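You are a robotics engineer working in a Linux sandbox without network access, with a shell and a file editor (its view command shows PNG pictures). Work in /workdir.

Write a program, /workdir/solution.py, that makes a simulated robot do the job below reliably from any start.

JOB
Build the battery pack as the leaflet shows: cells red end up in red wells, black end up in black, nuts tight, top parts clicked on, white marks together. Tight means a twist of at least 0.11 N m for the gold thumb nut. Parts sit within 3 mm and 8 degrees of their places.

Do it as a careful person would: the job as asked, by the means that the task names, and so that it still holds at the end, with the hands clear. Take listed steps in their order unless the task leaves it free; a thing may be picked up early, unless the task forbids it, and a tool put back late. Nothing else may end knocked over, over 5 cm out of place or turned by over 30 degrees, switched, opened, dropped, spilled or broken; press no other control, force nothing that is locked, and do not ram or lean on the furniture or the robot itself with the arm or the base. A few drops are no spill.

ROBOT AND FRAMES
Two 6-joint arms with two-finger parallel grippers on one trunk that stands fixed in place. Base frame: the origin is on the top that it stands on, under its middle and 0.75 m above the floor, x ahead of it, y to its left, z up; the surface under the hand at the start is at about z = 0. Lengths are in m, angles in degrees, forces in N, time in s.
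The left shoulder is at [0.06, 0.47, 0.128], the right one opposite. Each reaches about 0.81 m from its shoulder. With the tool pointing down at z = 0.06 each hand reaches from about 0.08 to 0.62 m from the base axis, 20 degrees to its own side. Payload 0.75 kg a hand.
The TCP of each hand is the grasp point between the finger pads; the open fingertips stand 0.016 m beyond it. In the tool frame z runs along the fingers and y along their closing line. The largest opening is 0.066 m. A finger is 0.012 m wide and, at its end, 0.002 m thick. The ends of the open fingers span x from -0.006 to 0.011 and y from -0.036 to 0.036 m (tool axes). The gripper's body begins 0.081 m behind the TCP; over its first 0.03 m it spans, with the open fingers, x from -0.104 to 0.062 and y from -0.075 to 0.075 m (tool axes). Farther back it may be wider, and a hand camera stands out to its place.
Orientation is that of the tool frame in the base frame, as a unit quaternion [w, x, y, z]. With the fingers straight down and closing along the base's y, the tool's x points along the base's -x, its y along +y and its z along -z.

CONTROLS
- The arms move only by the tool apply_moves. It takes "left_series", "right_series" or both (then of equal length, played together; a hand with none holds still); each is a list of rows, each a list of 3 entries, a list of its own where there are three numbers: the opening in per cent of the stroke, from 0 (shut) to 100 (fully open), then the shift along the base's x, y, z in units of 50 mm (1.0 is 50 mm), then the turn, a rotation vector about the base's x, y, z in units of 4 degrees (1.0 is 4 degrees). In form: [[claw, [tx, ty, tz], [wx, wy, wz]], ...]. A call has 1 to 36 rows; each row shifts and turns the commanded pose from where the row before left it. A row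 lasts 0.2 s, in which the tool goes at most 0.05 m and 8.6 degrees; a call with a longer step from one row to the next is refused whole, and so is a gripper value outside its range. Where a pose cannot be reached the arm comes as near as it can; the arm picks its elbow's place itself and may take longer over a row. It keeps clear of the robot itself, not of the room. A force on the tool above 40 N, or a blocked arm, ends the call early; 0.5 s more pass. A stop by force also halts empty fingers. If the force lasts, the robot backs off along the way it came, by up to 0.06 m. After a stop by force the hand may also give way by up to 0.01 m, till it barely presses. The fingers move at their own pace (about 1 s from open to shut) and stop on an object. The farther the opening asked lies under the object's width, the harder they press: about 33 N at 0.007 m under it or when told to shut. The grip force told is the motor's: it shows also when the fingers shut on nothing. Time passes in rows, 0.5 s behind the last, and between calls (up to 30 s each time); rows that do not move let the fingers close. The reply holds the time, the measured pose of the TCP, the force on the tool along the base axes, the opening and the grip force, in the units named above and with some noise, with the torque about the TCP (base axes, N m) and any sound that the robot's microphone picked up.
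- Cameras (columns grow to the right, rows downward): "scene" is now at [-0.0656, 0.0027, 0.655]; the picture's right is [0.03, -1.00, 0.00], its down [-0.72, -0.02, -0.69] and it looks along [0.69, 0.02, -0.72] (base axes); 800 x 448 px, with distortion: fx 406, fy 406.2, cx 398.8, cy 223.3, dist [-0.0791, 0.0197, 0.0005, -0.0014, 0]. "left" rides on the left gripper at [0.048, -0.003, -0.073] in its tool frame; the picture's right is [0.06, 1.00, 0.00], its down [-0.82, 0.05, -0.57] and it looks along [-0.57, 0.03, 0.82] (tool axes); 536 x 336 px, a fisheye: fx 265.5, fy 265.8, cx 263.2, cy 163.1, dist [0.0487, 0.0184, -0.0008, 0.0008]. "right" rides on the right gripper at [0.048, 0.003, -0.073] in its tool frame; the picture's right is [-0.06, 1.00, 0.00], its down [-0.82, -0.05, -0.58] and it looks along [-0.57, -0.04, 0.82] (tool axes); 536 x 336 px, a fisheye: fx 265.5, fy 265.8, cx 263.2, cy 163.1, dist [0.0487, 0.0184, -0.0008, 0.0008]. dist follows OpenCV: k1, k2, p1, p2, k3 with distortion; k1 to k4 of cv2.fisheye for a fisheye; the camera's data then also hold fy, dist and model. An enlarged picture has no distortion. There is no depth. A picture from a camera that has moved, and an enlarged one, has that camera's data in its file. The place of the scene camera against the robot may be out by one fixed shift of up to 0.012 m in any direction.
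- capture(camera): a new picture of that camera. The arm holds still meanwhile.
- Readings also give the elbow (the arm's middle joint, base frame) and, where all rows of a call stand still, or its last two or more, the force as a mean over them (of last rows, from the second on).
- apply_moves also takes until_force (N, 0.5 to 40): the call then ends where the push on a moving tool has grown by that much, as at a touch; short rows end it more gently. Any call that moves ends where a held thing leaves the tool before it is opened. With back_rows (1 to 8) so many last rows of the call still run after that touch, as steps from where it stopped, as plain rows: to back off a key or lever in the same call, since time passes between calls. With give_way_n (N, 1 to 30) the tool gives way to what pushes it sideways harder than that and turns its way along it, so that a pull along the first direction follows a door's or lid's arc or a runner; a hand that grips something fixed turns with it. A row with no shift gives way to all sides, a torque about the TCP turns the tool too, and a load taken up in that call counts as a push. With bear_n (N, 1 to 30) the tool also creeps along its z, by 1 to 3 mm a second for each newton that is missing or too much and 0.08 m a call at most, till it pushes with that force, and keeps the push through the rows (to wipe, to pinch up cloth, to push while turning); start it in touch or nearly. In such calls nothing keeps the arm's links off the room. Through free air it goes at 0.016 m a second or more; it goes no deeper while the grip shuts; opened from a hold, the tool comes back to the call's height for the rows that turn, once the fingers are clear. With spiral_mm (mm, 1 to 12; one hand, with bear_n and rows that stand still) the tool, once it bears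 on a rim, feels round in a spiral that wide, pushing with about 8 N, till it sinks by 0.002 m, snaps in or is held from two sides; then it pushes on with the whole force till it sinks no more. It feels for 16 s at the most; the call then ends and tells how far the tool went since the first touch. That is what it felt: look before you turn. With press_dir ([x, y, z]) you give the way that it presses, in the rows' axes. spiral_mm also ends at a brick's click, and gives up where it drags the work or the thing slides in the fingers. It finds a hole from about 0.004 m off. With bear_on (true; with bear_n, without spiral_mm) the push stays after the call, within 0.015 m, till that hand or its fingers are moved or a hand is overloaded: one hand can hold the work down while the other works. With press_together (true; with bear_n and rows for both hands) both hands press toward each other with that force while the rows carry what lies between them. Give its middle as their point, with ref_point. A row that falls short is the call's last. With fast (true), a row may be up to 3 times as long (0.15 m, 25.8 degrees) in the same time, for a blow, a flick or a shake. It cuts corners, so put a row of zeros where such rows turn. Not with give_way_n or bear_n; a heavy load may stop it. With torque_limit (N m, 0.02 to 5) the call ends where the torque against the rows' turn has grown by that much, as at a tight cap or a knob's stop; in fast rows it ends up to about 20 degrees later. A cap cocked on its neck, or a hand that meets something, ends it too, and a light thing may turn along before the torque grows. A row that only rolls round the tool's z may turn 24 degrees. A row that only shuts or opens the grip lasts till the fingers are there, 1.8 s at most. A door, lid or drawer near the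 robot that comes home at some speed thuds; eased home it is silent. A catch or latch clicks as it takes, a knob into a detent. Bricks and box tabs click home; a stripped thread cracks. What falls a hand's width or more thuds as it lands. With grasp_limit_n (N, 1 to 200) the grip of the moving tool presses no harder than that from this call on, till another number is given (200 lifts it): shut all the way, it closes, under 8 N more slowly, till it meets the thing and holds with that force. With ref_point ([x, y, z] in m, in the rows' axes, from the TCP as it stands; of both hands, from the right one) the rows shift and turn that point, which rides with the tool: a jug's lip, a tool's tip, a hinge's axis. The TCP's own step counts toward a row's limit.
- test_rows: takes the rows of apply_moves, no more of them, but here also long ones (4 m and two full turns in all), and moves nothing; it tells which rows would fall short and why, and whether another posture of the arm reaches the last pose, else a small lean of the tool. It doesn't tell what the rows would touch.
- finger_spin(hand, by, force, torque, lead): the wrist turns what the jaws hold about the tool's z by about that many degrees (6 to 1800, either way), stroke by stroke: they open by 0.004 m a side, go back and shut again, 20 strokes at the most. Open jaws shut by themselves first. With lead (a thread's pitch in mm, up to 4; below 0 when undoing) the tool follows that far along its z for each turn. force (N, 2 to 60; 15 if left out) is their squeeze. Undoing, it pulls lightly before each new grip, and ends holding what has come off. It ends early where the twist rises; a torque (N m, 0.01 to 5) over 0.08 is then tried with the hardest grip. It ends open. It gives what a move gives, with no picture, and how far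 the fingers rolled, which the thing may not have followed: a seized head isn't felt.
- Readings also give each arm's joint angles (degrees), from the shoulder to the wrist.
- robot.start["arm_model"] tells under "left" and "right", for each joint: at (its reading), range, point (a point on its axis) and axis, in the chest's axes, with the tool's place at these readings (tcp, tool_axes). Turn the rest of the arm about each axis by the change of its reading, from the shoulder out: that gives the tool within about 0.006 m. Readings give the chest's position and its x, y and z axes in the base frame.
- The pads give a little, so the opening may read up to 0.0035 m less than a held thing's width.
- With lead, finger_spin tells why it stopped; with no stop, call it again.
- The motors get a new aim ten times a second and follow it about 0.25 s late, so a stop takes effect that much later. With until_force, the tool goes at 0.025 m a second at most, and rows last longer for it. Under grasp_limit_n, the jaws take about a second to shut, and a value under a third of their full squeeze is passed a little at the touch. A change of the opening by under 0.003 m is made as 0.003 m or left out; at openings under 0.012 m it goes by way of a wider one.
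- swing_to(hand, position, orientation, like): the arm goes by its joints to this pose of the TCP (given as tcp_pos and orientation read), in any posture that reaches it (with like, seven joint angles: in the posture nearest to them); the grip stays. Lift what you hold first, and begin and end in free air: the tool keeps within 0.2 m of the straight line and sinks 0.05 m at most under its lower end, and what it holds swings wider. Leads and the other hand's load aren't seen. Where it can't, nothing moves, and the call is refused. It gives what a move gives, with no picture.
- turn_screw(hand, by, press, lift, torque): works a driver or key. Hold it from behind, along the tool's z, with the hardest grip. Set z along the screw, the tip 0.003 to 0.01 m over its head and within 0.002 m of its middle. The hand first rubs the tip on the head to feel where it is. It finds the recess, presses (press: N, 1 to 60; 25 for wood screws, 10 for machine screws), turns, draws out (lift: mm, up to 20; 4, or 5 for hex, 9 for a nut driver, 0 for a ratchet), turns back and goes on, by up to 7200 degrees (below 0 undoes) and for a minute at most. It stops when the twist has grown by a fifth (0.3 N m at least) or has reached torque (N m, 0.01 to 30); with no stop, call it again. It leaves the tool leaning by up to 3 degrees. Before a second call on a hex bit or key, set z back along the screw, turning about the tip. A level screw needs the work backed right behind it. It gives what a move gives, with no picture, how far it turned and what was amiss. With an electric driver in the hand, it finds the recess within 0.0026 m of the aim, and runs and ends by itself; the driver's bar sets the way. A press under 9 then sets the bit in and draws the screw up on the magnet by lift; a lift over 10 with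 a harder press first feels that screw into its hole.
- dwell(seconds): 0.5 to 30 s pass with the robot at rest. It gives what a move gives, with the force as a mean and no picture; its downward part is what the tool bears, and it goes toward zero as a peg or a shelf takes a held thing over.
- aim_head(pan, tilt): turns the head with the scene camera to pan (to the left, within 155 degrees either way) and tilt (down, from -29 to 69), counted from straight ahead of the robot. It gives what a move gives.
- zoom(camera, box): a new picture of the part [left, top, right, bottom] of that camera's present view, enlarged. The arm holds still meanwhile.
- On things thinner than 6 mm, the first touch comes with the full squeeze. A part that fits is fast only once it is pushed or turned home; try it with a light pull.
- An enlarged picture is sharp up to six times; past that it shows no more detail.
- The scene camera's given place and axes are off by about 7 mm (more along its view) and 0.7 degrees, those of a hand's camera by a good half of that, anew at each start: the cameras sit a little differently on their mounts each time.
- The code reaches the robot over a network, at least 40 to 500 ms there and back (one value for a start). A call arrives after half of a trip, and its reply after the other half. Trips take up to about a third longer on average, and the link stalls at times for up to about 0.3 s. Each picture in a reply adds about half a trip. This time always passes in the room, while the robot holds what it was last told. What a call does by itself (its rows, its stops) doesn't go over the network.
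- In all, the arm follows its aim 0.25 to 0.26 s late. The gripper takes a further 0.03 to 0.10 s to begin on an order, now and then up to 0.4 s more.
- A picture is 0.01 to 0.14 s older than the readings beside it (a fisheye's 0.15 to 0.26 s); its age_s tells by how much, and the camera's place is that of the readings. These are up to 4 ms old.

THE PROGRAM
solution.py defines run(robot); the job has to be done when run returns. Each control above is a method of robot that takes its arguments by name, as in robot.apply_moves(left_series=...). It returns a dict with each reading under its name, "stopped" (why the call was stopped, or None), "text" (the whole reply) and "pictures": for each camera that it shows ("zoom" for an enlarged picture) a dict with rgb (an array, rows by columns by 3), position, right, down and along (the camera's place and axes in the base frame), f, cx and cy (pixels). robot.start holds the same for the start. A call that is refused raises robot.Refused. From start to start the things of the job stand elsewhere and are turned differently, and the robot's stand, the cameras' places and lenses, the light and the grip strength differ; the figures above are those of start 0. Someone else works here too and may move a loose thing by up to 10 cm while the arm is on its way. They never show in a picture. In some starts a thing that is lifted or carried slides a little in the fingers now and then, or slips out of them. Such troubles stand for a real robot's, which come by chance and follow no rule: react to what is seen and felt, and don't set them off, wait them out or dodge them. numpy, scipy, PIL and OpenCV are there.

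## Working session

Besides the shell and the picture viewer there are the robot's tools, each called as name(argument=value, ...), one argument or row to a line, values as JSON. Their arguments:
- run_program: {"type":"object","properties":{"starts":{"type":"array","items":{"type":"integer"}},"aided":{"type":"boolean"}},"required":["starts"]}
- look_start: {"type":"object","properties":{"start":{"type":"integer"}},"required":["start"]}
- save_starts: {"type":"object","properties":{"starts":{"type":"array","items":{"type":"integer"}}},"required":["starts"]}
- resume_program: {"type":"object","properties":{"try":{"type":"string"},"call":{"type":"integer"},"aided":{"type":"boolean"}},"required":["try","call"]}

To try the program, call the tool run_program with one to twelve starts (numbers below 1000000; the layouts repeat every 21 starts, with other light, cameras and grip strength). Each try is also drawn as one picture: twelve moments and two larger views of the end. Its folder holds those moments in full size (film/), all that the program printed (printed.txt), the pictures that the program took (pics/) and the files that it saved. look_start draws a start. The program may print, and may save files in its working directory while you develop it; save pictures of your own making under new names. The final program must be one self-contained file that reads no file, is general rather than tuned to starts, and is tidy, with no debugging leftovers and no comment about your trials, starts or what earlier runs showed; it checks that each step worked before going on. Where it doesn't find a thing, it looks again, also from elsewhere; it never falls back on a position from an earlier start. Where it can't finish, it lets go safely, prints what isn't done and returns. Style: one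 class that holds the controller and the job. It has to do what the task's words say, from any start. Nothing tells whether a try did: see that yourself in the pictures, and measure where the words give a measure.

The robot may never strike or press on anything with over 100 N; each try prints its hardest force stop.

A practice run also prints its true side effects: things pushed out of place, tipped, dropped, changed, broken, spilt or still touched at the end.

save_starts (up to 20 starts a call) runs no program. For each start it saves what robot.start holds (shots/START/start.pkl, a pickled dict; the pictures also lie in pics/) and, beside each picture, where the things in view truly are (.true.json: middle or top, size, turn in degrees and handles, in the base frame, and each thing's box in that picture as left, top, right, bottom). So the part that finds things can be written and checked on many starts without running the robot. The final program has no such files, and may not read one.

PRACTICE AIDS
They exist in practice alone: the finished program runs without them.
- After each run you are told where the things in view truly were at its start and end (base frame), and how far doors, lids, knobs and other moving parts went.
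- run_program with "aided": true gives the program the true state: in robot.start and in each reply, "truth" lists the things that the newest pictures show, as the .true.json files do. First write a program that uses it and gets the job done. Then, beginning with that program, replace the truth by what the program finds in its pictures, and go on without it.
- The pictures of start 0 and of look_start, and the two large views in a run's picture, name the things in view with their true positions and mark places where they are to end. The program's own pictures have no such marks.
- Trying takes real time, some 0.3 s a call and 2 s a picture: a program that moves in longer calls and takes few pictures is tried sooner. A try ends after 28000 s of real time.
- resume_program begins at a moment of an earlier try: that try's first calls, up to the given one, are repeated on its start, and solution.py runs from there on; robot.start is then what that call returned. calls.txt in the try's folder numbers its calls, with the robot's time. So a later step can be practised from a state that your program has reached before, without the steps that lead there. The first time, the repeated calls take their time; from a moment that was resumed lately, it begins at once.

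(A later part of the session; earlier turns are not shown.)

```bash
cd /workdir && cat src/25_parts.py src/30_vision.py
```

```text
# ---------------------------------------------------------------- the kit

WELLS = [(x, y, RED if (x > 0) == (y == 0) else BLACK) for x in (16.5, -16.5) for y in (38, 0, -38)]
POSTS = (78, -78)
TRAY_FLOOR, WELL_FLOOR, SPACER_SEAT, LINK_SEAT, COVER_SEAT, STUD_TOP = 5, 12, 56, 71, 93, 107
CELL_LENGTH, COVER_THICKNESS = 65, 4
STUD_AT, SOCKET_AT, FRAME_AT = (12, 40), (-12, 16), (0, -27)

HOLDER = solid(*[tube(colour, x, y, (WELL_FLOOR, 26), 13.45, 9.6) for x, y, colour in WELLS],
               *[tube(WHITE, x, y, (WELL_FLOOR - 0.2, WELL_FLOOR + 0.1), 6) for x, y, _ in WELLS],
               *[tube(BLACK, 0, y, (WELL_FLOOR, SPACER_SEAT), 8.3) for y in POSTS],
               *[tube(BLACK, 0, y, (SPACER_SEAT, COVER_SEAT), 5) for y in POSTS],
               *[tube(STEEL, 0, y, (COVER_SEAT, STUD_TOP), 2.4) for y in POSTS],
               box(YELLOW, 34.3, 75.2, (WELL_FLOOR, 20), 7.6, 9), box(WHITE, 38, 0, (WELL_FLOOR, 12.2), 4.6, 35))
HOLDER_PLATE = solid(box(GREY, 0, 0, (0, WELL_FLOOR), 45, 95))
FITTINGS = [*frame(GREY, 0, 0, (0, 4.4), 140, 420, 3.8),
            *[tube(GREY, x, y, (0, 14), 12.9, 10.5) for x in (25, 85) for y in (-170, -225, -280)],
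            *[box(GREY, -75, -250 + y, (0, 11.5), 34.7, 3.7) for y in (-55, 55)],
            *[box(GREY, -80, 250 + y, (0, 11.5), 32.5, 3.7) for y in (-55, 55)],
            box(GREY, 0, 250, (0, 8.4), 5.5, 17)]
TRAY, TRAY_FITTINGS = solid(box(GREY, 0, 0, (-TRAY_FLOOR, 0), 140, 420), *FITTINGS), solid(*FITTINGS)
BENCH = solid(box(MAT, -150, 0, (-TRAY_FLOOR - 30, -TRAY_FLOOR), 340, 700))

LEAFLET_FOOT = solid(box(STEEL, 0, 0, (0, 2), 96, 210))
LEAFLET_SHEET = solid(hull(WHITE, [(x + dx, y, z + 0.6 * dx) for x, z in ((96, 4), (-54, 265)) for dx in (0, -3)
                                   for y in (-210, 210)]))
LEAFLET_RIBS = solid(hull(ANY, [(x, y, z) for x, z in ((90, 2), (-85, 2), (-25, 200)) for y in (-128, 128)]))

UPRIGHT, INVERTED, ON_SIDE, ON_EDGE = np.eye(3), turn(180 * X), turn(90 * Y), turn(90 * X)
SPINS = np.arange(0, 360, 15)
LEANS = np.arange(-175, 181, 5)


def grasps(point, width, azimuths, cost=0.0, leans=LEANS, deeper=0.0, higher=0.0):
    """Grasps with the fingertips' middle at a point of the part, for each azimuth and lean of the tool.

    A leaning tool goes so much deeper and higher, which keeps the fingertips' corners well placed.
    """
    found = []
    for azimuth, lean in itertools.product(azimuths, leans):
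        slant = np.sin(np.radians(lean))
        ahead = deeper * slant * turn(azimuth * Z) @ X + higher * abs(slant) * Z
        found.append(Record(T=pose(point + ahead, tool(azimuth, lean)) @ pose(-TIP), width=width, cost=cost))
    return found


def kind(name, shape, colours, spins, rests, holds, gates, push):
    """A kind of part.

    colours mark it in a picture, spins are the turns that leave it alike and rests its ways to lie;
    gates are the heights over its seat at which it meets something, and push is the force that seats it.
    """
    shape.least, shape.ample, shape.probes = 3, 25, thinned(shape.points, 6)
    return Record(name=name, shape=shape, colours=colours, spins=hinge(2, np.array(spins)), rests=rests,
                  grasps=holds, gates=gates, push=push)


FROM_ABOVE, FROM_BELOW = LEANS[np.abs(LEANS) <= 90], LEANS[np.abs(LEANS) >= 90]
ALONG_X, ALONG_Y = (0, 180), (90, 270)

CELL = kind('cell', solid(tube(BLACK, 0, 0, (0, 11.3), 9), tube(TEAL, 0, 0, (11.3, 52.7), 9),
                          tube(RED, 0, 0, (52.7, CELL_LENGTH), 9), tube(STEEL, 0, 0, (CELL_LENGTH, 65.2), 4.2)),
            [TEAL], SPINS, [UPRIGHT, INVERTED, ON_SIDE],
            [grasp for depth, cost in ((15, 0), (10, 1)) for z, leans in ((65 - depth, FROM_ABOVE), (depth, FROM_BELOW))
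             for grasp in grasps(z * Z, 18, [0], cost, leans, 2.5)], [14], 10)
SPACER = kind('spacer frame', solid(*[tube(WHITE, x, y, (0, 10), 12.85, 9.6) for x, y, _ in WELLS],
                                    *[tube(WHITE, 0, y, (0, 10), 10.5, 5.6) for y in POSTS],
                                    box(WHITE, 0, 0, (0, 10), 4, 70),
                                    *[box(WHITE, x, y, (3, 10), 2.6, 8) for x in (-16.5, 16.5) for y in (-19, 19)]),
              [WHITE], (0, 180), [UPRIGHT],
              [g for y in (0, 38, -38) for g in grasps(np.array([0, y, 3]), 58.7, ALONG_Y, abs(y) / 20, FROM_ABOVE, 2)] +
              grasps(np.array([0, -78, 3]), 21, range(30, 151, 15), 4, FROM_ABOVE, 2) +
              grasps(np.array([0, -78, 3]), 21, range(210, 331, 15), 4, FROM_ABOVE, 2), [37, 21], 6)
LINK = kind('link', solid(*[tube(ORANGE, x, 0, (0, 10), 12.45) for x in (-16.5, 16.5)],
                          box(ORANGE, 0, 0, (7, 10), 16.5, 9), box(ORANGE, 0, 0, (10, 22), 16, 5.9)),
            [ORANGE], (0, 180), [UPRIGHT, INVERTED, ON_EDGE],
            grasps(np.array([0, 0, 15]), 12, [0], 0, FROM_ABOVE) +
            grasps(np.array([0, 0, 15.5]), 32, [90], 0.5, FROM_ABOVE, 1) +
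            grasps(np.array([0, 0, 5]), 58, [90], 2, LEANS), [6], 8)
COVER = kind('cover', solid(box(BLUE, 0, 0, (0, COVER_THICKNESS), 27.8, 91.9),
                            *[tube(BLACK, 0, y, (3.9, 4.05), 3.3) for y in POSTS],
                            tube(YELLOW, *STUD_AT, (4, 13.3), 5.4), box(GREEN, *SOCKET_AT, (4, 12), 5.4, 17.1),
                            *frame(BLACK, *FRAME_AT, (4, 9.3), 12.8, 20.8, 2.4),
                            box(WHITE, 17.1, FRAME_AT[1], (4, 4.2), 2.2, 6)),
             [BLUE], (0,), [UPRIGHT, INVERTED],
             [grasp for y, aside in ((0, 0), (30, 2), (-30, 2), (55, 5), (-55, 5)) for z, shallow in ((-2, 0), (0.8, 2))
              for grasp in grasps(np.array([0, y, z]), 56, ALONG_Y, aside + shallow, FROM_ABOVE, 0, 5)], [14], 5)
NUT = kind('nut', solid(tube(GOLD, 0, 0, (0, 5), 6.3), tube(GOLD, 0, 0, (5, 14), 11),
                        tube(BLACK, 0, 0, (-0.05, 14.05), 2.7)),
           [GOLD], SPINS, [UPRIGHT, turn(45 * Y), INVERTED, ON_SIDE], grasps(np.array([0, 0, 8]), 22, [0], 0, LEANS, 2), [10], 3)
CAP = kind('cap', solid(tube(YELLOW, 0, 0, (0, 15.5), 8.8)),
           [GOLD], SPINS, [UPRIGHT, ON_SIDE], grasps(np.array([0, 0, 8]), 17.6, [0], 0, LEANS, 2), [9.5], 28)
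FUSE = kind('fuse', solid(box(GREEN, 0, 0, (9.8, 28), 3.8, 14), box(GREEN, 0, 0, (28, 31), 4.9, 14.6),
                          *[box(WHITE, 0, y, (0, 9.8), 0.4, 4.1) for y in (-8.5, 8.5)]),
            [GREEN], (0, 180), [turn(86 * Y), UPRIGHT],
            grasps(np.array([0, 0, 19]), 28, [0], 0.5, LEANS) +
            grasps(np.array([0, 0, 18]), 8, [90], 0, FROM_ABOVE), [8], 28)
MODULE = kind('module', solid(box(BLACK, 0, 0, (0, 10.2), 9.9, 18.1), box(RED, 0, 0, (10.2, 12), 12.55, 20.05),
                              *[box(BLACK, -3, y, (12, 12.4), 5.3, 4.1) for y in (-12, 0, 12)],
                              box(WHITE, 9.9, 0, (12, 12.2), 2.1, 7)),
              [RED], (0,), [UPRIGHT, INVERTED],
              grasps(np.array([0, 0, 9.5]), 25, ALONG_Y, 0, LEANS) +
              grasps(np.array([0, 0, 9.5]), 40, ALONG_X, 0.3, LEANS), [5.5], 28)
BASE = kind('holder', HOLDER, [RED], (0,), [UPRIGHT], [], [], 0)
KIT = [(COVER, 1), (CELL, 6), (SPACER, 1), (LINK, 3), (FUSE, 1), (MODULE, 1), (NUT, 2), (CAP, 1)]


def target_place(name, kind, at, R=UPRIGHT, on=None):
    """A place of the pack, in the frame of the holder or of the part that it lies on."""
    return Record(name=name, kind=kind, T=pose(at, R), on=on)


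PLACES = ([target_place('a cell in a red well', CELL, [x, y, WELL_FLOOR]) for x, y, colour in WELLS if colour == RED]
          + [target_place('a cell in a black well', CELL, [x, y, WELL_FLOOR + CELL_LENGTH], INVERTED)
             for x, y, colour in WELLS if colour == BLACK]
          + [target_place('the spacer frame', SPACER, [0, 0, SPACER_SEAT])]
          + [target_place('a link', LINK, [0, y, LINK_SEAT]) for y in (-38, 0, 38)]
          + [target_place('the cover', COVER, [0, 0, COVER_SEAT])]
          + [target_place('a thumb nut', NUT, [0, y, COVER_SEAT + COVER_THICKNESS]) for y in POSTS]
          + [target_place('the dust cap', CAP, [*STUD_AT, COVER_THICKNESS], on=COVER),
             target_place('the fuse', FUSE, [*SOCKET_AT, COVER_THICKNESS], on=COVER),
             target_place('the balance module', MODULE, [*FRAME_AT, COVER_THICKNESS], on=COVER)])
# ---------------------------------------------------------------- vision

def camera_pose(picture):
    u, _, vt = np.linalg.svd(np.column_stack([picture['right'], picture['down'], picture['along']]))
    return pose(1000 * np.array(picture['position']), u @ vt)


def zoom_box(picture, points):
    """The part of a camera's distorted picture that holds these points of its frame."""
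    k, size = picture['dist'], np.array(picture['rgb'].shape[1::-1])
    out, ahead = norm(points[:, :2], axis=1, keepdims=True) + 1e-9, points[:, 2:]
    r = np.minimum(np.arctan2(out, ahead), 1) if len(k) == 4 else np.minimum(out / np.maximum(ahead, 1), 1.5)
    pixels = [picture['cx'], picture['cy']] + picture['f'] * r * (1 + k[0] * r ** 2 + k[1] * r ** 4) * points[:, :2] / out
    low, high = np.clip([pixels.min(0), pixels.max(0)], 0, size)
    half = np.maximum((high - low) / 2, 40)
    centre = np.clip((low + high) / 2, half, size - half)
    return [int(edge) for edge in np.r_[centre - half, centre + half]]


def make_view(picture, T, scene):
    """A pinhole picture of a scene from camera pose T, balanced so that the tray comes out mid grey."""
    rgb = picture['rgb'].astype(np.float32)
    view = Record(T=T, scene=scene, f=picture['f'], centre=np.array([picture['cx'], picture['cy']]),
                  size=np.array(rgb.shape[1::-1]), shares={})
    few = rgb[::4, ::4].reshape(-1, 3)
    value = few.max(1)
    grey = few[(value - few.min(1) < 0.17 * value) & (value > 62) & (value < 215)]
    if len(grey) > 0.03 * len(few):
        rgb *= 128 / np.median(grey, axis=0)
    view.rgb = cv2.GaussianBlur(rgb, (0, 0), 0.7)
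    return view


def project(view, points):
    p = place(inverse(view.T), points)
    return view.centre + view.f * p[..., :2] / np.maximum(p[..., 2:], 1)


def sight(view, pixels):
    """The unit rays through pixels."""
    p = (np.asarray(pixels, float) - view.centre) / view.f
    return unit(np.concatenate([p, np.ones_like(p[..., :1])], -1)) @ view.T[:3, :3].T


def at_height(view, pixels, z):
    rays = sight(view, pixels)
    return view.T[:3, 3] + rays * (z - view.T[2, 3]) / np.minimum(rays[..., 2:], -1e-3)


def in_frame(view, pixels, margin=3):
    return ((pixels > margin) & (pixels < view.size - 1 - margin)).all(-1)


def pixels_per_mm(view, point):
    return view.f / max((point - view.T[:3, 3]) @ view.T[:3, 2], 20)


def among(thing, things):
    return any(thing is other for other in things)


def colour_shares(rgb):
    """How well each pixel of a float image fits each colour class, from 0 to 1, along a new last axis."""
    hue, saturation, value = cv2.split(cv2.cvtColor(rgb, cv2.COLOR_RGB2HSV))
    lit = ramp(saturation * value, 8, 22)

    def vivid(centre, width, least):
        return ramp(np.abs(wrap(hue - centre)), width + 7, width) * ramp(saturation, least - 0.12, least + 0.05) * lit

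    plain = 1 - ramp(saturation, 0.2, 0.38) * lit
    shares = [vivid(357, 11, 0.33), vivid(24, 8, 0.38), vivid(54, 17, 0.36), vivid(49, 9, 0.42), vivid(130, 14, 0.52),
              vivid(187, 12, 0.45), vivid(226, 14, 0.35), plain * ramp(value, 85, 165), plain * ramp(value, 115, 70),
              plain * ramp(value, 20, 45) * ramp(value, 225, 180), plain,
              vivid(150, 18, 0.18), np.ones_like(hue)]
    return np.stack(shares, -1)


def coarse_shares(view, cell):
    """The colour shares of the view in square cells of so many pixels, with a stricter white."""
    if cell not in view.shares:
        width, height = view.size // cell
        small = cv2.resize(view.rgb[:height * cell, :width * cell], (width, height), interpolation=cv2.INTER_AREA)
        shares = colour_shares(small).astype(np.float32)
        shares[..., WHITE] *= ramp(small.max(2), 145, 180)
        view.shares[cell] = shares
    return view.shares[cell]


def visible_edges(view, thing):
    """The body's edge points that the view should show, with what it should show to either side of them."""
    eye = view.T[:3, 3]
    local, tangents = outline(thing.shape, place(inverse(thing.T), eye))
    points = place(thing.T, local)
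    pixels = project(view, points)
    index = np.flatnonzero(in_frame(view, pixels, 6) & ((points - eye) @ view.T[:3, 2] > 25))
    distance = norm(points[index] - eye, axis=1)
    index = index[cast(view.scene, eye, unit(points[index] - eye))[0] > distance - 0.5]
    along = unit(project(view, points[index] + 0.1 * tangents[index] @ thing.T[:3, :3].T) - pixels[index])
    across = along[:, ::-1] * [1, -1]
    slot = np.c_[pixels[index] // 5, np.abs(along[:, 0]) > 0.7]
    single = np.unique(slot, axis=0, return_index=True)[1]
    index, across = index[single], across[single]
    _, colours, normals, _ = cast(view.scene, eye, sight(view, np.vstack([pixels[index] + s * across for s in (-2, 2)])))
    colours, normals = colours.reshape(2, -1), normals.reshape(2, -1, 3)
    shade = BRIGHTNESS[colours] * (0.5 + 0.5 * np.maximum(normals[..., 2], 0))
    alike = (normals[0] * normals[1]).sum(1) > 0.7
    creased = ~alike & (np.abs(shade[0] - shade[1]) > 0.15 * shade.max(0)) & ~np.isin(colours[0], (BLACK, GOLD))
    keep = (colours[0] != colours[1]) | creased
    plain = np.isin(colours, (BLACK, GREY, WHITE)).all(0) | (colours[0] == colours[1])
    contrast = np.log(shade[1] / shade[0])
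    rise = np.where(plain & (np.abs(contrast) > 0.3), np.sign(contrast), 0)
    return Record(local=local[index[keep]], across=across[keep], colours=colours[:, keep], rise=rise[keep])


def edge_scores(view, pixels, edges, reach):
    """How much the picture looks like each expected edge, at each whole step across it within reach."""
    steps = np.arange(-reach - 4, reach + 5)
    along = edges.across[:, ::-1] * [1, -1]
    grid = pixels[:, None] + steps[:, None] * edges.across[:, None]
    profile = sum(cv2.remap(view.rgb, (grid + s * along[:, None]).astype(np.float32), None, cv2.INTER_LINEAR,
                            borderMode=cv2.BORDER_REPLICATE) for s in (-1.3, 0, 1.3)) / 3
    change = (profile[:, 2:] - profile[:, :-2]) / 2
    slope = norm(change, axis=2)
    shares = colour_shares(profile)
    shares[..., GOLD] = np.maximum(shares[..., GOLD], 0.6)  # polished metal also mirrors what is around it
    rows = np.arange(len(pixels))
    before, after = shares[rows, 1:-7, edges.colours[0]], shares[rows, 7:-1, edges.colours[1]]
    swapped = shares[rows, 1:-7, edges.colours[1]] * shares[rows, 7:-1, edges.colours[0]]
    differ = ((edges.colours[0] != edges.colours[1]) & (edges.rise == 0))[:, None]
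    inner = slope[:, 3:-3]
    score = inner / (inner + 6) * ramp(inner, 1.2, 2.5) * (0.12 + 0.88 * before) * (0.12 + 0.88 * after)
    score *= np.where(differ, 1 - 0.7 * swapped, 1) * (change[:, 3:-3].sum(2) * edges.rise[:, None] >= 0)
    return score, slope[:, 2:-2]


def find_edges(view, thing, reach):
    """The body's visible edge points, with where the picture shows each of them and how surely."""
    edges = visible_edges(view, thing)
    edges.pixels, edges.sure, edges.reach = project(view, place(thing.T, edges.local)), np.zeros(0), reach
    if len(edges.local):
        score, slope = edge_scores(view, edges.pixels, edges, reach)
        steps = np.arange(-reach, reach + 1)
        score = score * (slope[:, 1:-1] >= np.maximum(slope[:, :-2], slope[:, 2:]))
        best = (score * np.exp(-0.4 * (steps / reach) ** 2)).argmax(1)
        rows = np.arange(len(best))
        a, b, c = (slope[rows, best + k] for k in range(3))
        offset = steps[best] + np.clip(0.5 * (a - c) / np.minimum(a - 2 * b + c, -1e-6), -0.5, 0.5)
        edges.pixels += offset[:, None] * edges.across
        edges.sure = np.where(score[rows, best] > 0.06, score[rows, best], 0)
    return edges


def edge_errors(view, thing, edges):
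    return ((edges.pixels - project(view, place(thing.T, edges.local))) * edges.across).sum(1)


def agreement(views, thing):
    """The share of the body's expected edges that the views show, and the number of those expected."""
    hits = []
    for view in views:
        edges = find_edges(view, thing, 3)
        slack = np.clip(0.45 * pixels_per_mm(view, middle(thing)), 1.4, 2.5)
        hits += list((edges.sure > 0.12) & (np.abs(edge_errors(view, thing, edges)) < slack))
    return sum(hits) / (len(hits) + 2), len(hits)


def darkness(view, thing, shifts):
    """How much darker the picture is just inside a black body's outline than outside, for each shift of the view."""
    edges = visible_edges(view, thing)
    outward = np.where(edges.colours[0] == BLACK, 4, -4)[:, None] * edges.across
    pixels = project(view, place(thing.T, edges.local) - shifts[:, None])
    shade = np.log(cv2.GaussianBlur(view.rgb.max(2), (0, 0), 1.5) + 8)
    inside, outside = (cv2.remap(shade, (pixels + side * outward).astype(np.float32), None, cv2.INTER_LINEAR,
                                 borderMode=cv2.BORDER_REPLICATE) for side in (-1, 1))
    return np.clip(outside - inside, -0.3, 1).sum(1)


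def freedom(members, pivot, shift, twist):
    """One unknown motion of bodies or views, with its expected shift and twist about a pivot."""
    spread = np.r_[np.ones(3) * shift, np.ones(3) * twist]
    return Record(members=members, pivot=np.array(pivot, float), step=np.zeros(6), prior=np.diag(spread ** 2))


def adjust(matches, freedoms, strictness):
    """One robust least-squares step of the freedoms toward matched edge points."""
    H = block_diag(*[inverse(f.prior) for f in freedoms])
    g = -H @ np.concatenate([f.step for f in freedoms])
    for view, thing, edges in matches:
        points, error = place(thing.T, edges.local), edge_errors(view, thing, edges)
        seen = place(inverse(view.T), points)
        pull = np.c_[edges.across, -(edges.across * seen[:, :2]).sum(1) / seen[:, 2]]
        pull = (pull * view.f / seen[:, 2:]) @ view.T[:3, :3].T
        J = np.zeros((len(points), len(g)))
        for k, f in enumerate(freedoms):
            sign = among(thing, f.members) - among(view, f.members)
            if sign:
                J[:, 6 * k:6 * k + 6] = sign * np.c_[pull, np.radians(np.cross(points - f.pivot, pull))]
        tolerance = edges.reach / strictness
        weight = edges.sure / (1 + (error / tolerance) ** 2) ** 2
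        weight *= 60 / (60 + weight.sum()) * 3 / max(tolerance, 1) ** 2
        H += J.T @ (weight[:, None] * J)
        g += J.T @ (weight * error)
    covariance = inverse(H)
    for k, (f, step) in enumerate(zip(freedoms, (covariance @ g).reshape(-1, 6))):
        motion = shifted(about(f.pivot, step[3:]), step[:3])
        for member in f.members:
            member.T = motion @ member.T
        f.step, f.pivot = f.step + step, f.pivot + step[:3]
        f.doubt = covariance[6 * k:6 * k + 6, 6 * k:6 * k + 6]


def fit(pairs, freedoms, reach):
    """Moves the freedoms till the edges of each (view, body) pair lie on those of the picture, within reach."""
    for share in (1, 0.7, 0.4, 0.2, 0):
        matches = [(view, thing, find_edges(view, thing, int(np.clip(
            share * reach * pixels_per_mm(view, middle(thing)), 3, 24)))) for view, thing in pairs]
        for strictness in (1.7, 2.5, 3.3):
            adjust(matches, freedoms, strictness)


def best_shift(view, bodies, reach):
    """The shift in pixels, within reach, that lays the bodies' colours best over the picture, and how well."""
    pixels = project(view, np.vstack([place(b.T, b.shape.points) for b in bodies]))
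    low, high = np.maximum(pixels.min(0) - 12, 0), np.minimum(pixels.max(0) + 12, view.size - 1)
    if (high - low < 12).any():
        return np.zeros(2), 0.0
    cell = int(np.clip(np.sqrt(np.prod(high - low)) / 45, 2, 6))
    shares = coarse_shares(view, cell)
    low, high = (low // cell).astype(int), np.minimum(high // cell, np.array(shares.shape[1::-1]) - 1).astype(int)
    grid = np.stack(np.meshgrid(*map(np.arange, low, high + 1)), -1)
    _, colour, _, which = cast(view.scene, view.T[:3, 3], sight(view, (grid.reshape(-1, 2) + 0.5) * cell - 0.5))
    colour, which = colour.reshape(grid.shape[:2]), which.reshape(grid.shape[:2])
    own = np.isin(which, [i for i, b in enumerate(view.scene) if among(b, bodies)])
    span = int(reach // cell) + 1
    total, area = np.zeros((2 * span + 1,) * 2, np.float32), 0
    for paint in range(GREY):
        mask = (own & (colour == paint)).astype(np.float32)
        if mask.sum() > 3:
            rim = cv2.dilate(mask, np.ones((7, 7))) * (colour != paint) * (own | (colour != BLACK))
            worth = (0.4 if paint in (BLACK, WHITE) else 1) / np.sqrt(mask.sum())
            window = np.pad(shares[..., paint], span)[low[1]:high[1] + 2 * span + 1, low[0]:high[0] + 2 * span + 1]
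            kernel = mask - rim * min(1, 0.8 * mask.sum() / (rim.sum() + 1))
            total += worth * cv2.matchTemplate(window, kernel.astype(np.float32), cv2.TM_CCORR)
            area += worth * mask.sum()
    if not area:
        return np.zeros(2), 0.0
    offsets = np.stack(np.meshgrid(*[np.arange(-span, span + 1)] * 2), -1) * cell
    total = total / area * (1 - 0.1 * (offsets ** 2).sum(-1) / reach ** 2)
    best = np.unravel_index(total.argmax(), total.shape)
    return offsets[best].astype(float), float(total[best])


def rough_fit(groups, freedoms, reach):
    """Moves the freedoms till the colours of each (view, bodies) group lie over those of the picture."""
    matches = []
    for view, bodies in groups:
        edges = visible_edges(view, bodies[0])
        if len(edges.local) > 10:
            point = edges.local.mean(0)
            shift, score = best_shift(view, bodies, reach * pixels_per_mm(view, place(bodies[0].T, point)))
            if score > 0.25:
                pixel = project(view, place(bodies[0].T, point)) + shift
                matches.append((view, bodies[0], Record(local=np.array([point, point]), across=np.eye(2), reach=30,
                                                        pixels=np.array([pixel, pixel]), sure=np.full(2, 600.0))))
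    for _ in range(2):
        adjust(matches, freedoms, 1)
```

```bash
cd /workdir && cat src/35_search.py src/40_class.py
```

```text
# ---------------------------------------------------------------- finding things

def unexplained(view):
    """A copy of the view in which the parts of its scene are painted over."""
    cell = 2
    vivid = coarse_shares(view, cell)[..., :BLACK].max(2) > 0.2
    rows, columns = np.nonzero(vivid)
    colours = cast(view.scene, view.T[:3, 3], sight(view, (np.c_[columns, rows] + 0.5) * cell - 0.5))[1]
    known = np.zeros(vivid.shape, np.uint8)
    known[rows, columns] = colours < BLACK
    known = cv2.resize(cv2.dilate(known, np.ones((3, 3))), tuple(view.size), interpolation=cv2.INTER_NEAREST)
    return Record(**{**vars(view), 'shares': {}, 'rgb': np.where(known[..., None], np.float32(128), view.rgb)})


def blobs(view, colour):
    """The middles of the patches of a colour at the height of the tray, with their areas, largest first."""
    cell = 2
    mask = cv2.morphologyEx((coarse_shares(view, cell)[..., colour] > 0.5).astype(np.uint8), cv2.MORPH_OPEN,
                            np.ones((2, 2)))
    count, labels = cv2.connectedComponents(cv2.dilate(mask, np.ones((3, 3))))
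    found = []
    for k in range(1, count):
        pixels = (np.argwhere((labels == k) & (mask > 0))[:, ::-1] + 0.5) * cell - 0.5
        point = at_height(view, pixels.mean(0), 15)
        found.append(Record(pixel=pixels.mean(0), point=point,
                            area=len(pixels) * (cell / pixels_per_mm(view, point)) ** 2))
    return sorted(found, key=lambda blob: -blob.area)


def laid(view, kind, R, pixel, floor):
    """The pose of a part, turned by R, that rests on the floor with its middle at a pixel."""
    centre = R @ kind.shape.middle
    rise = centre[2] - (kind.shape.points @ R[2]).min()
    point = at_height(view, pixel, floor(at_height(view, pixel, TRAY_FLOOR + rise)) + rise)
    return pose(point - centre, R)


def recognise(view, blob, kinds, floor):
    """The part of one of these kinds that best explains a blob; its score is the share of its edges that show."""
    scene, tried = view.scene, []
    scale = pixels_per_mm(view, blob.point)
    for kind in kinds:
        size = kind.shape.radius
        for R in kind.rests:
            if any(part.kind is kind and part.score > 0.55 for part in tried):
                break
            guesses = []
            for yaw in range(0, 360 // len(kind.spins) if abs(R[2, 2]) > 0.9 else 360, 15):
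                part = body(kind.shape, laid(view, kind, turn(yaw * Z) @ R, blob.pixel, floor), kind=kind)
                view.scene = scene + [part]
                shift, part.overlap = best_shift(view, [part], 0.8 * size * scale)
                part.T = laid(view, kind, part.T[:3, :3], blob.pixel + shift, floor)
                guesses.append(part)
            for part in sorted(guesses, key=lambda guess: -guess.overlap)[:2 if len(kind.spins) > 1 else 4]:
                view.scene = scene + [part]
                tilt = max(size / 18, 2.5)
                fit([(view, part)], [freedom([part], middle(part), [10, 10, size / 12], [tilt, tilt, 10])],
                    0.14 * size)
                share, count = agreement([view], part)
                part.score = share * min(1, best_shift(view, [part], 2)[1] + 0.3)
                part.worth = (part.score - 0.3) * np.sqrt(count) * (1 if R is kind.rests[0] else 0.75)
                tried.append(part)
    view.scene = scene
    return max(tried, key=lambda part: part.worth)


def level(part):
    """Takes a part that seems nearly level to be level."""
    for R in part.kind.rests:
        up = part.T[:3, :3] @ R[2]
        if angle(up, Z) < 2.2:
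            part.T = about(middle(part), turn_onto(up, Z)) @ part.T


def leaflet_pose(view):
    """Where the leaflet's foot best fits a patch without mat that has mat behind it and to its sides."""
    step, half = 3, LEAFLET_FOOT.high[:2]
    grid = np.stack(np.meshgrid(np.arange(-100, 520, step), np.arange(-600, 600, step), [0], indexing='ij'), -1)[:, :, 0]
    mat = cv2.remap(coarse_shares(view, 2)[..., MAT], (project(view, grid) / 2).astype(np.float32), None,
                    cv2.INTER_LINEAR)
    patch = np.stack(np.meshgrid(np.arange(-180, 181, step), np.arange(-270, 271, step), indexing='ij'), -1)
    found = []
    for yaw in range(-20, 21, 2):
        local = patch @ turn(yaw * Z)[:2, :2]
        outside = (np.abs(local) - half).max(2)
        inside, border = (band & (local[..., 0] < 20) for band in (outside < 0, np.abs(outside - 8) < 8))
        fits = cv2.matchTemplate(mat, (border / border.sum() - 2 * inside / inside.sum()).astype(np.float32),
                                 cv2.TM_CCORR)
        i, j = np.unravel_index(fits.argmax(), fits.shape)
        found.append(Record(score=fits[i, j], T=pose(grid[i, j] - np.r_[patch[0, 0], 0], turn(yaw * Z))))
    return max(found, key=lambda guess: guess.score)
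# ---------------------------------------------------------------- the controller and the job

class PackBuilder:
    """Drives the arms and cameras, keeps a model of the bench, and builds the pack.

    A step that does not work out raises RuntimeError; the job then looks at the bench anew and tries again.
    """

    def __init__(self, robot):
        self.robot = robot
        self.lenses = dict(robot.start['pictures'])
        self.fixtures, self.parts = [], []
        self.eye = self.holder = self.tray = self.plate = None
        self.arms = [self.new_arm('left', 1), self.new_arm('right', -1)]

    # ------------------------------------------------------------ readings

    def new_arm(self, name, side):
        arm = Record(name=name, side=side, shoulder=np.array([60, 470 * side, 128]), claw=100, held=None, width=0,
                     errors=np.zeros(len(ERROR_SPREAD)), doubt=np.diag(ERROR_SPREAD ** 2), way=np.zeros(6), T=None)
        self.read_arm(arm, self.robot.start)
        arm.given_mount = arm.mount = inverse(tool_pose(arm.shoulder, arm.read)) @ camera_pose(self.lenses[name])
        self.trust(arm)
        return arm

    def call(self, control, **arguments):
        reply = getattr(self.robot, control)(**arguments)
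        for arm in self.arms:
            if arm.name + '_tcp_pos' in reply:
                self.read_arm(arm, reply)
        return reply

    def read_arm(self, arm, reply):
        arm.opening = 1000 * reply[arm.name + '_opening']
        R = Rotation.from_quat(np.roll(reply[arm.name + '_orientation'], -1)).as_matrix()
        self.follow(arm, pose(1000 * np.array(reply[arm.name + '_tcp_pos']), R))

    def follow(self, arm, reading):
        """Takes in a reading of the hand's pose; what was known to hold only near the last one fades."""
        arm.read = joint_angles(arm.shoulder, reading)
        if arm.T is not None:
            fade = np.ones(len(arm.errors))
            fade[-6:] = np.exp(-apart(arm.T, true_pose(arm, arm.read)) @ [1, 3] / 200)
            arm.errors, arm.doubt = fade * arm.errors, np.outer(fade, fade) * arm.doubt
            arm.doubt += np.diag((1 - fade ** 2) * ERROR_SPREAD ** 2)
        self.picture_arm(arm)

    def picture_arm(self, arm):
        arm.base, arm.T = arm.shoulder + arm.errors[6:9], true_pose(arm, arm.read)
        arm.bodies = arm_bodies(arm.base, arm.T, arm.opening)
        if arm.held:
            arm.held.T = arm.T @ arm.grip

    def other(self, arm):
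        return self.arms[arm is self.arms[0]]

    # ------------------------------------------------------------ moving

    def trust(self, arm):
        """Takes a free arm to be at rest where its command, its sag and its friction put it."""
        arm.aim = arm.read
        arm.command = tool_pose(arm.shoulder, arm.read + sag(arm.read) + FRICTION * arm.way)

    def drive(self, arm, path, rest=1, loads=None):
        """Plays a path of joint readings; each joint is led by its sag, its friction and the torque it is to give."""
        rows = []
        for k, read in enumerate(path):
            load = 0 if loads is None else loads[k] / STIFFNESS
            arm.way = np.where(np.abs(read - arm.aim) > 0.003, np.sign(read - arm.aim), arm.way)
            target = tool_pose(arm.shoulder, read + sag(read) + FRICTION * arm.way + load)
            twist = twist_between(arm.command, target)
            count = int(max(norm(twist[:3]) / 48, norm(twist[3:]) / 8.3)) + 1
            rows += [[arm.claw, list(twist[:3] / count / 50), list(twist[3:] / count / 4)]] * count
            arm.aim, arm.command = read, target
        rows += [[arm.claw, [0, 0, 0], [0, 0, 0]]] * rest
        for first in range(0, len(rows), 36):
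            reply = self.call('apply_moves', **{arm.name + '_series': rows[first:first + 36]})
            if reply['stopped'] or 'out of reach' in reply['text']:
                self.trust(arm)
                raise RuntimeError(f"the {arm.name} arm stopped: {reply['stopped'] or 'out of reach'}")

    def set_jaws(self, arm, opening):
        arm.claw = float(np.clip(100 * opening / FULL_OPENING, 0, 100))
        self.drive(arm, [], rest=3)

    def glide(self, arm, T, pace=10):
        """Moves the hand on a straight line."""
        start = true_pose(arm, arm.aim)
        count = int(apart(start, T) @ [1, 3] / pace) + 1
        self.drive(arm, [reading_for(arm, between(start, T, (k + 1) / count)) for k in range(count)])

    def nudge(self, arm, T, point, slack, pace=6):
        """Moves the hand a short way, sparing joints that would have to turn back against their friction.

        slack tells how much a miss of the point and of the hand's turn matters along each axis.
        """
        wanted = wrap(reading_for(arm, T) - arm.aim)
        J = jacobian(arm.base, arm.aim + arm.errors[:6], point) / np.array(slack)[:, None]
        choices = []
        for used in itertools.product((0, 1), repeat=6):
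            A = J * used
            step = np.linalg.solve(A.T @ A + 1e-3 * np.eye(6), A.T @ J @ wanted)
            unsure = (step * arm.way < 0) * 0.7 * FRICTION + 0.03 * np.abs(step) + 0.01 * np.array(used)
            choices.append((norm(J @ (step - wanted)) ** 2 + norm(J * unsure) ** 2, step))
        step = min(choices, key=lambda choice: choice[0])[1]
        count = int(norm(jacobian(arm.base, arm.aim)[:3] @ step) / pace) + 1
        self.drive(arm, [arm.aim + step * (k + 1) / count for k in range(count)])

    def settle(self, arm, T, point, slack, tries=6):
        """Nudges a free hand till it is at a pose, within the slack."""
        local = place(inverse(T), point)
        for _ in range(tries):
            self.trust(arm)
            miss = np.r_[place(arm.T, local) - point, twist_between(T, arm.T)[3:]]
            if norm(miss / slack) < 1.2:
                break
            self.nudge(arm, T, point, slack)
        self.trust(arm)

    def obstacles(self, arm=None, without=None):
        """All that an arm must not run into."""
        held = [one.held for one in self.arms] + [without]
        bodies = self.fixtures + [part for part in self.parts if not among(part, held)]
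        return obstacle_set(bodies + (self.other(arm).bodies if arm else []))

    def travel(self, arm, T, opening=None):
        """Swings the arm by its joints to a pose, raised at the shoulder as far as the things on the way ask."""
        if opening is not None:
            arm.claw = float(np.clip(100 * opening / FULL_OPENING, 0, 100))
        start, goal, obstacles = arm.read, reading_for(arm, T), self.obstacles(arm)

        def rows_for(a, b):
            return max(np.abs(b - a).max() / 6, apart(true_pose(arm, a), true_pose(arm, b))[0] / 35) + 1e-3

        def cost_of(a, b, limit):
            cost = 0.15 * rows_for(a, b)
            for share in np.linspace(1, 0, int(1.5 * rows_for(a, b)) + 1, endpoint=False):
                hand = true_pose(arm, a + share * (b - a))
                held = [body(arm.held.shape, hand @ arm.grip)] if arm.held else []
                cost += crowding(arm_bodies(arm.base, hand, arm.opening) + held, obstacles)
                if cost > limit:
                    break
            return cost

        best, corners = 3 * BLOCKED, None
        for lifts in sorted(itertools.product((0, 4, 9, 16, 26, 40), repeat=2), key=sum):
            way = [start, start - lifts[0] * np.eye(6)[1], goal - lifts[1] * np.eye(6)[1], goal]
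            cost = 0.15 * sum(map(rows_for, way, way[1:]))
            for a, b in ((way[1], way[2]), (way[0], way[1]), (way[2], way[3])):
                if cost < best and norm(b - a) > 0:
                    cost += cost_of(a, b, best - cost) - 0.15 * rows_for(a, b)
            if cost < best:
                best, corners = cost, way
        if corners is None:
            raise RuntimeError(f'no clear way for the {arm.name} arm')
        marks = np.cumsum([0] + list(map(rows_for, corners, corners[1:])))
        count = int(marks[-1]) + 4
        speeds = np.minimum(np.minimum(np.arange(1, count + 1) / 2, np.arange(count, 0, -1) / 4), 1)
        along = np.cumsum(speeds) / speeds.sum() * marks[-1]
        self.trust(arm)
        self.drive(arm, np.array([np.interp(along, marks, joint) for joint in np.transpose(corners)]).T)
        self.trust(arm)

    def park(self, arm):
        T = pose([330, 620 * arm.side, 260], tool(30 * arm.side, 0))
        if apart(arm.T, T)[0] > 60:
            self.travel(arm, T)

    # ------------------------------------------------------------ looking

    def scene(self):
        return self.fixtures + self.parts + self.arms[0].bodies + self.arms[1].bodies

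    def head_view(self, points):
        picture = self.call('zoom', camera='scene', box=zoom_box(self.lenses['scene'], place(inverse(self.eye), points)))
        return make_view(picture['pictures']['zoom'], self.eye, self.scene())

    def hand_view(self, arm, points):
        box = zoom_box(self.lenses[arm.name], place(inverse(arm.T @ arm.mount), points))
        picture = self.call('zoom', camera=arm.name, box=box)['pictures']['zoom']
        self.follow(arm, camera_pose(picture) @ inverse(arm.given_mount))
        return make_view(picture, arm.T @ arm.mount, [thing for thing in self.scene() if not among(thing, arm.bodies[4:])])

    def both_views(self, arm, points):
        head, hand = self.head_view(points), self.hand_view(arm, points)
        head.scene = self.scene()
        return head, hand

    def hand_freedom(self, arm, view):
        """The unknown motion of a hand with all that rides on it, as far as the arm's errors leave it open."""
        free = freedom([view] + arm.bodies + ([arm.held] if arm.held else []), arm.T[:3, 3], 1, 1)
        free.map = error_map(arm, arm.read)
        free.prior = free.map @ arm.doubt @ free.map.T + np.diag(np.repeat([0.15, 0.04], 3) ** 2)
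        return free

    def pack(self):
        return [self.holder, self.plate] + [part for part in self.parts if part.place]

    def pack_freedom(self, shift):
        """The unknown slide of the holder on the tray, with all that is seated on it."""
        return freedom(self.pack(), self.holder.T[:3, 3], [shift, shift, 0.001], [0.001, 0.001, shift / 2])

    def learn(self, arm, free, view):
        """Updates the arm's errors from where its hand was seen; a great surprise shakes what was learnt before."""
        if free.step @ inverse(free.prior) @ free.step > 40:
            more = np.diag(ERROR_SPREAD ** 2) / 4
            arm.doubt, free.prior = arm.doubt + more, free.prior + free.map @ more @ free.map.T
        gain = arm.doubt @ free.map.T @ inverse(free.prior)
        seen = arm.bodies[4].T
        arm.errors = arm.errors + gain @ free.step
        arm.doubt = arm.doubt - gain @ (free.prior - free.doubt) @ gain.T
        arm.errors[-6:] += twist_between(true_pose(arm, arm.read), seen)
        arm.mount = inverse(seen) @ view.T
        if arm.held:
            arm.grip = inverse(seen) @ arm.held.T
        self.picture_arm(arm)

    def look(self, arm, points, subjects, reach=3):
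        """Measures a hand and some parts from both sides. Subjects pairs each part with its doubt in mm and degrees."""
        head, hand = views = self.both_views(arm, points)
        free = self.hand_freedom(arm, hand)
        parts = [part for part, _, _ in subjects]
        pairs = list(itertools.product(views, parts + arm.bodies[:2] + [self.holder])) + [(hand, self.tray)]
        fit(pairs, [free, freedom([hand], hand.T[:3, 3], 0.15, 0.05), self.pack_freedom(0.7)]
            + [freedom([part], middle(part), shift, twist) for part, shift, twist in subjects], reach)
        for part in parts:
            part.score = agreement(views, part)[0]
        self.learn(arm, free, hand)
        return views

    def floor(self, point):
        return TRAY_FLOOR * (np.abs(place(inverse(self.tray.T), point)[:2]) < TRAY.high[:2]).all()

    def find_fixtures(self):
        """Finds the holder on its tray, which also tells how the head camera truly sits, and the leaflet."""
        self.call('aim_head', pan=0, tilt=52)
        self.lenses['scene'] = self.call('capture', camera='scene')['pictures']['scene']
        self.eye = camera_pose(self.lenses['scene'])
        for y in (0, 200, -200):
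            view = self.head_view(around([490, y, 20], [170, 250, 20]))
            found = [recognise(view, blob, [BASE], lambda _: TRAY_FLOOR + WELL_FLOOR)
                     for blob in blobs(view, RED) if 300 < blob.point[0] < 700 and blob.area > 500]
            if any(holder.score > 0.5 for holder in found):
                break
        else:
            raise RuntimeError('the holder was not found')
        seen = max(found, key=lambda holder: holder.score).T
        T = pose([*seen[:2, 3], TRAY_FLOOR], turn(heading(seen[:, 0]) * Z))
        self.eye = shifted(self.eye, T[:3, 3] - seen[:3, 3])
        self.fixtures = [body(shape, T) for shape in (HOLDER, TRAY, HOLDER_PLATE, BENCH)]
        self.holder, self.tray, self.plate = self.fixtures[:3]
        close = self.head_view(place(T, around([0, 0, 50], [60, 110, 60])))
        views = self.tiles() + [close]
        frees = [freedom(views, self.eye[:3, 3], 7, 0.7), freedom(self.fixtures, T[:3, 3], [30, 30, 0.01], [0.001, 0.001, 3])]
        fit([(close, self.holder)], frees, 5)
        fit([(close, self.holder)] + [(view, self.tray) for view in views[:-1]], frees, 8)
        self.eye = close.T
        view = self.head_view(around([200, 0, 0], [170, 480, 0]))
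        leaflet = [body(shape, leaflet_pose(view).T) for shape in (LEAFLET_FOOT, LEAFLET_SHEET, LEAFLET_RIBS)]
        view.scene += leaflet
        fit([(view, thing) for thing in leaflet[:2]], [freedom(leaflet, middle(leaflet[0]), [10, 10, 0.01], [0.01, 0.01, 3])], 8)
        if agreement([view], leaflet[0])[0] > 0.3:
            self.fixtures += leaflet

    def tiles(self):
        return [self.head_view(place(self.tray.T, around([-10, y, 20], [190, 230, 20]))) for y in (0, -360, 360)]

    def missing(self):
        return [kind for kind, count in KIT if sum(part.kind is kind for part in self.parts) < count]

    def search(self, view):
        """Adds the missing parts that a view shows."""
        for colour in (BLUE, TEAL, WHITE, ORANGE, GREEN, RED, GOLD):
            tried = []
            while kinds := [kind for kind in self.missing() if colour in kind.colours]:
                rest = unexplained(view)
                fresh = [blob for blob in blobs(rest, colour) if blob.area > 120 and in_frame(view, blob.pixel, 40)
                         and self.on_bench(blob.point) and all(norm(blob.pixel - pixel) > 5 for pixel in tried)]
                if not fresh:
                    break
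                tried.append(fresh[0].pixel)
                size = max(kind.shape.radius for kind in kinds)
                close = unexplained(self.head_view(around(fresh[0].point, [1.2 * size, 1.2 * size, 20])))
                part = recognise(close, Record(point=fresh[0].point, pixel=project(close, fresh[0].point)), kinds, self.floor)
                if part.score > 0.36:
                    part.place = None
                    self.parts.append(part)
                    view.scene = view.scene + [part]

    def on_bench(self, point):
        x, y, _ = place(inverse(self.tray.T), point)
        return -260 < x < 200 and abs(y) < 620

    def loose(self, kind=None):
        return [part for part in self.parts if not part.place and among(kind, (None, part.kind))
                and not among(part, [arm.held for arm in self.arms])]

    def survey(self):
        """Forgets the loose parts that are no longer where they were, and looks for those that are missing."""
        views = self.tiles()
        for part in self.loose():
            share, count = agreement(views, part)
            if count > 15 and share < 0.3:
                self.forget(part)
        for view in views:
            view.scene = self.scene()
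            self.search(view)

    def go_to_best(self, arm, poses, opening):
        obstacles = self.obstacles(arm)
        costs = posture_cost(arm, np.array(poses)) + [crowding(arm_bodies(arm.base, T, 90), obstacles) for T in poses]
        self.travel(arm, poses[costs.argmin()], opening)

    def find_mount(self, arm):
        """Finds how a hand's camera truly sits, from the outlines of the fingers at two openings against the tray."""
        spots = [place(self.holder.T, [x, arm.side * y, z]) for x in (-90, -50) for y in (230, 300) for z in (125, 150)]
        self.go_to_best(arm, [pose(spot, tool(0, 0)) for spot in spots], 50)
        pairs = []
        for opening in (50, 16):
            self.set_jaws(arm, opening)
            view = self.hand_view(arm, place(arm.T, around(TIP - 15 * Z, [20, 45, 25])))
            pairs += [(view, tip) for tip in arm.bodies[:2]]
        views = [view for view, _ in pairs[::2]]
        shifts = np.array(list(itertools.product(range(-11, 12), range(-11, 12), range(-17, 18)))) @ view.T[:3, :3].T
        best = shifts[sum(darkness(view, tip, shifts) for view, tip in pairs).argmax()]
        for view in views:
            view.T = shifted(view.T, best)
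        fit(pairs, [freedom(views, view.T[:3, 3], 1.5, 0.4)], 1.5)
        arm.mount = inverse(arm.T) @ view.T
        self.note('mount', arm, pairs)

    def calibrate(self, arm):
        """Learns an arm's errors from views of the holder in several postures."""
        self.find_mount(arm)
        centre = place(self.holder.T, [0, 0, 30])
        azimuth = heading(centre - arm.base)
        for turned, lean, rolled, reach in ((0, 20, 0, 45), (25, 35, 35, 25), (-25, 25, -35, 15)):
            self.go_to_best(arm, [pose(centre + lift * Z, tool(azimuth + turned, lean + more) @ turn(rolled * Z))
                                  @ pose([-40, 0, -140]) for more in (0, 10, 20) for lift in (0, 30, 60, 90)], 30)
            head, hand = self.both_views(arm, np.vstack([place(arm.T, around(TIP - 15 * Z, [20, 35, 25])),
                                                         place(self.holder.T, around([0, 0, 50], [45, 95, 55]))]))
            free = self.hand_freedom(arm, hand)
            rough_fit([(hand, [self.holder]), (head, arm.bodies[:5])], [free], reach)
            marks = [(hand, self.holder), (hand, self.tray)]
            fit(marks + [(hand, part) for part in self.parts], [free], 10)
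            fit(marks, [free], 8)
            fit(marks + list(itertools.product((head, hand), arm.bodies[:2])), [free, freedom([hand], hand.T[:3, 3], 1, 0.2)], 3)
            if agreement([hand], self.holder)[0] > 0.4:
                self.learn(arm, free, hand)
            self.picture_arm(arm)
        self.park(arm)
```

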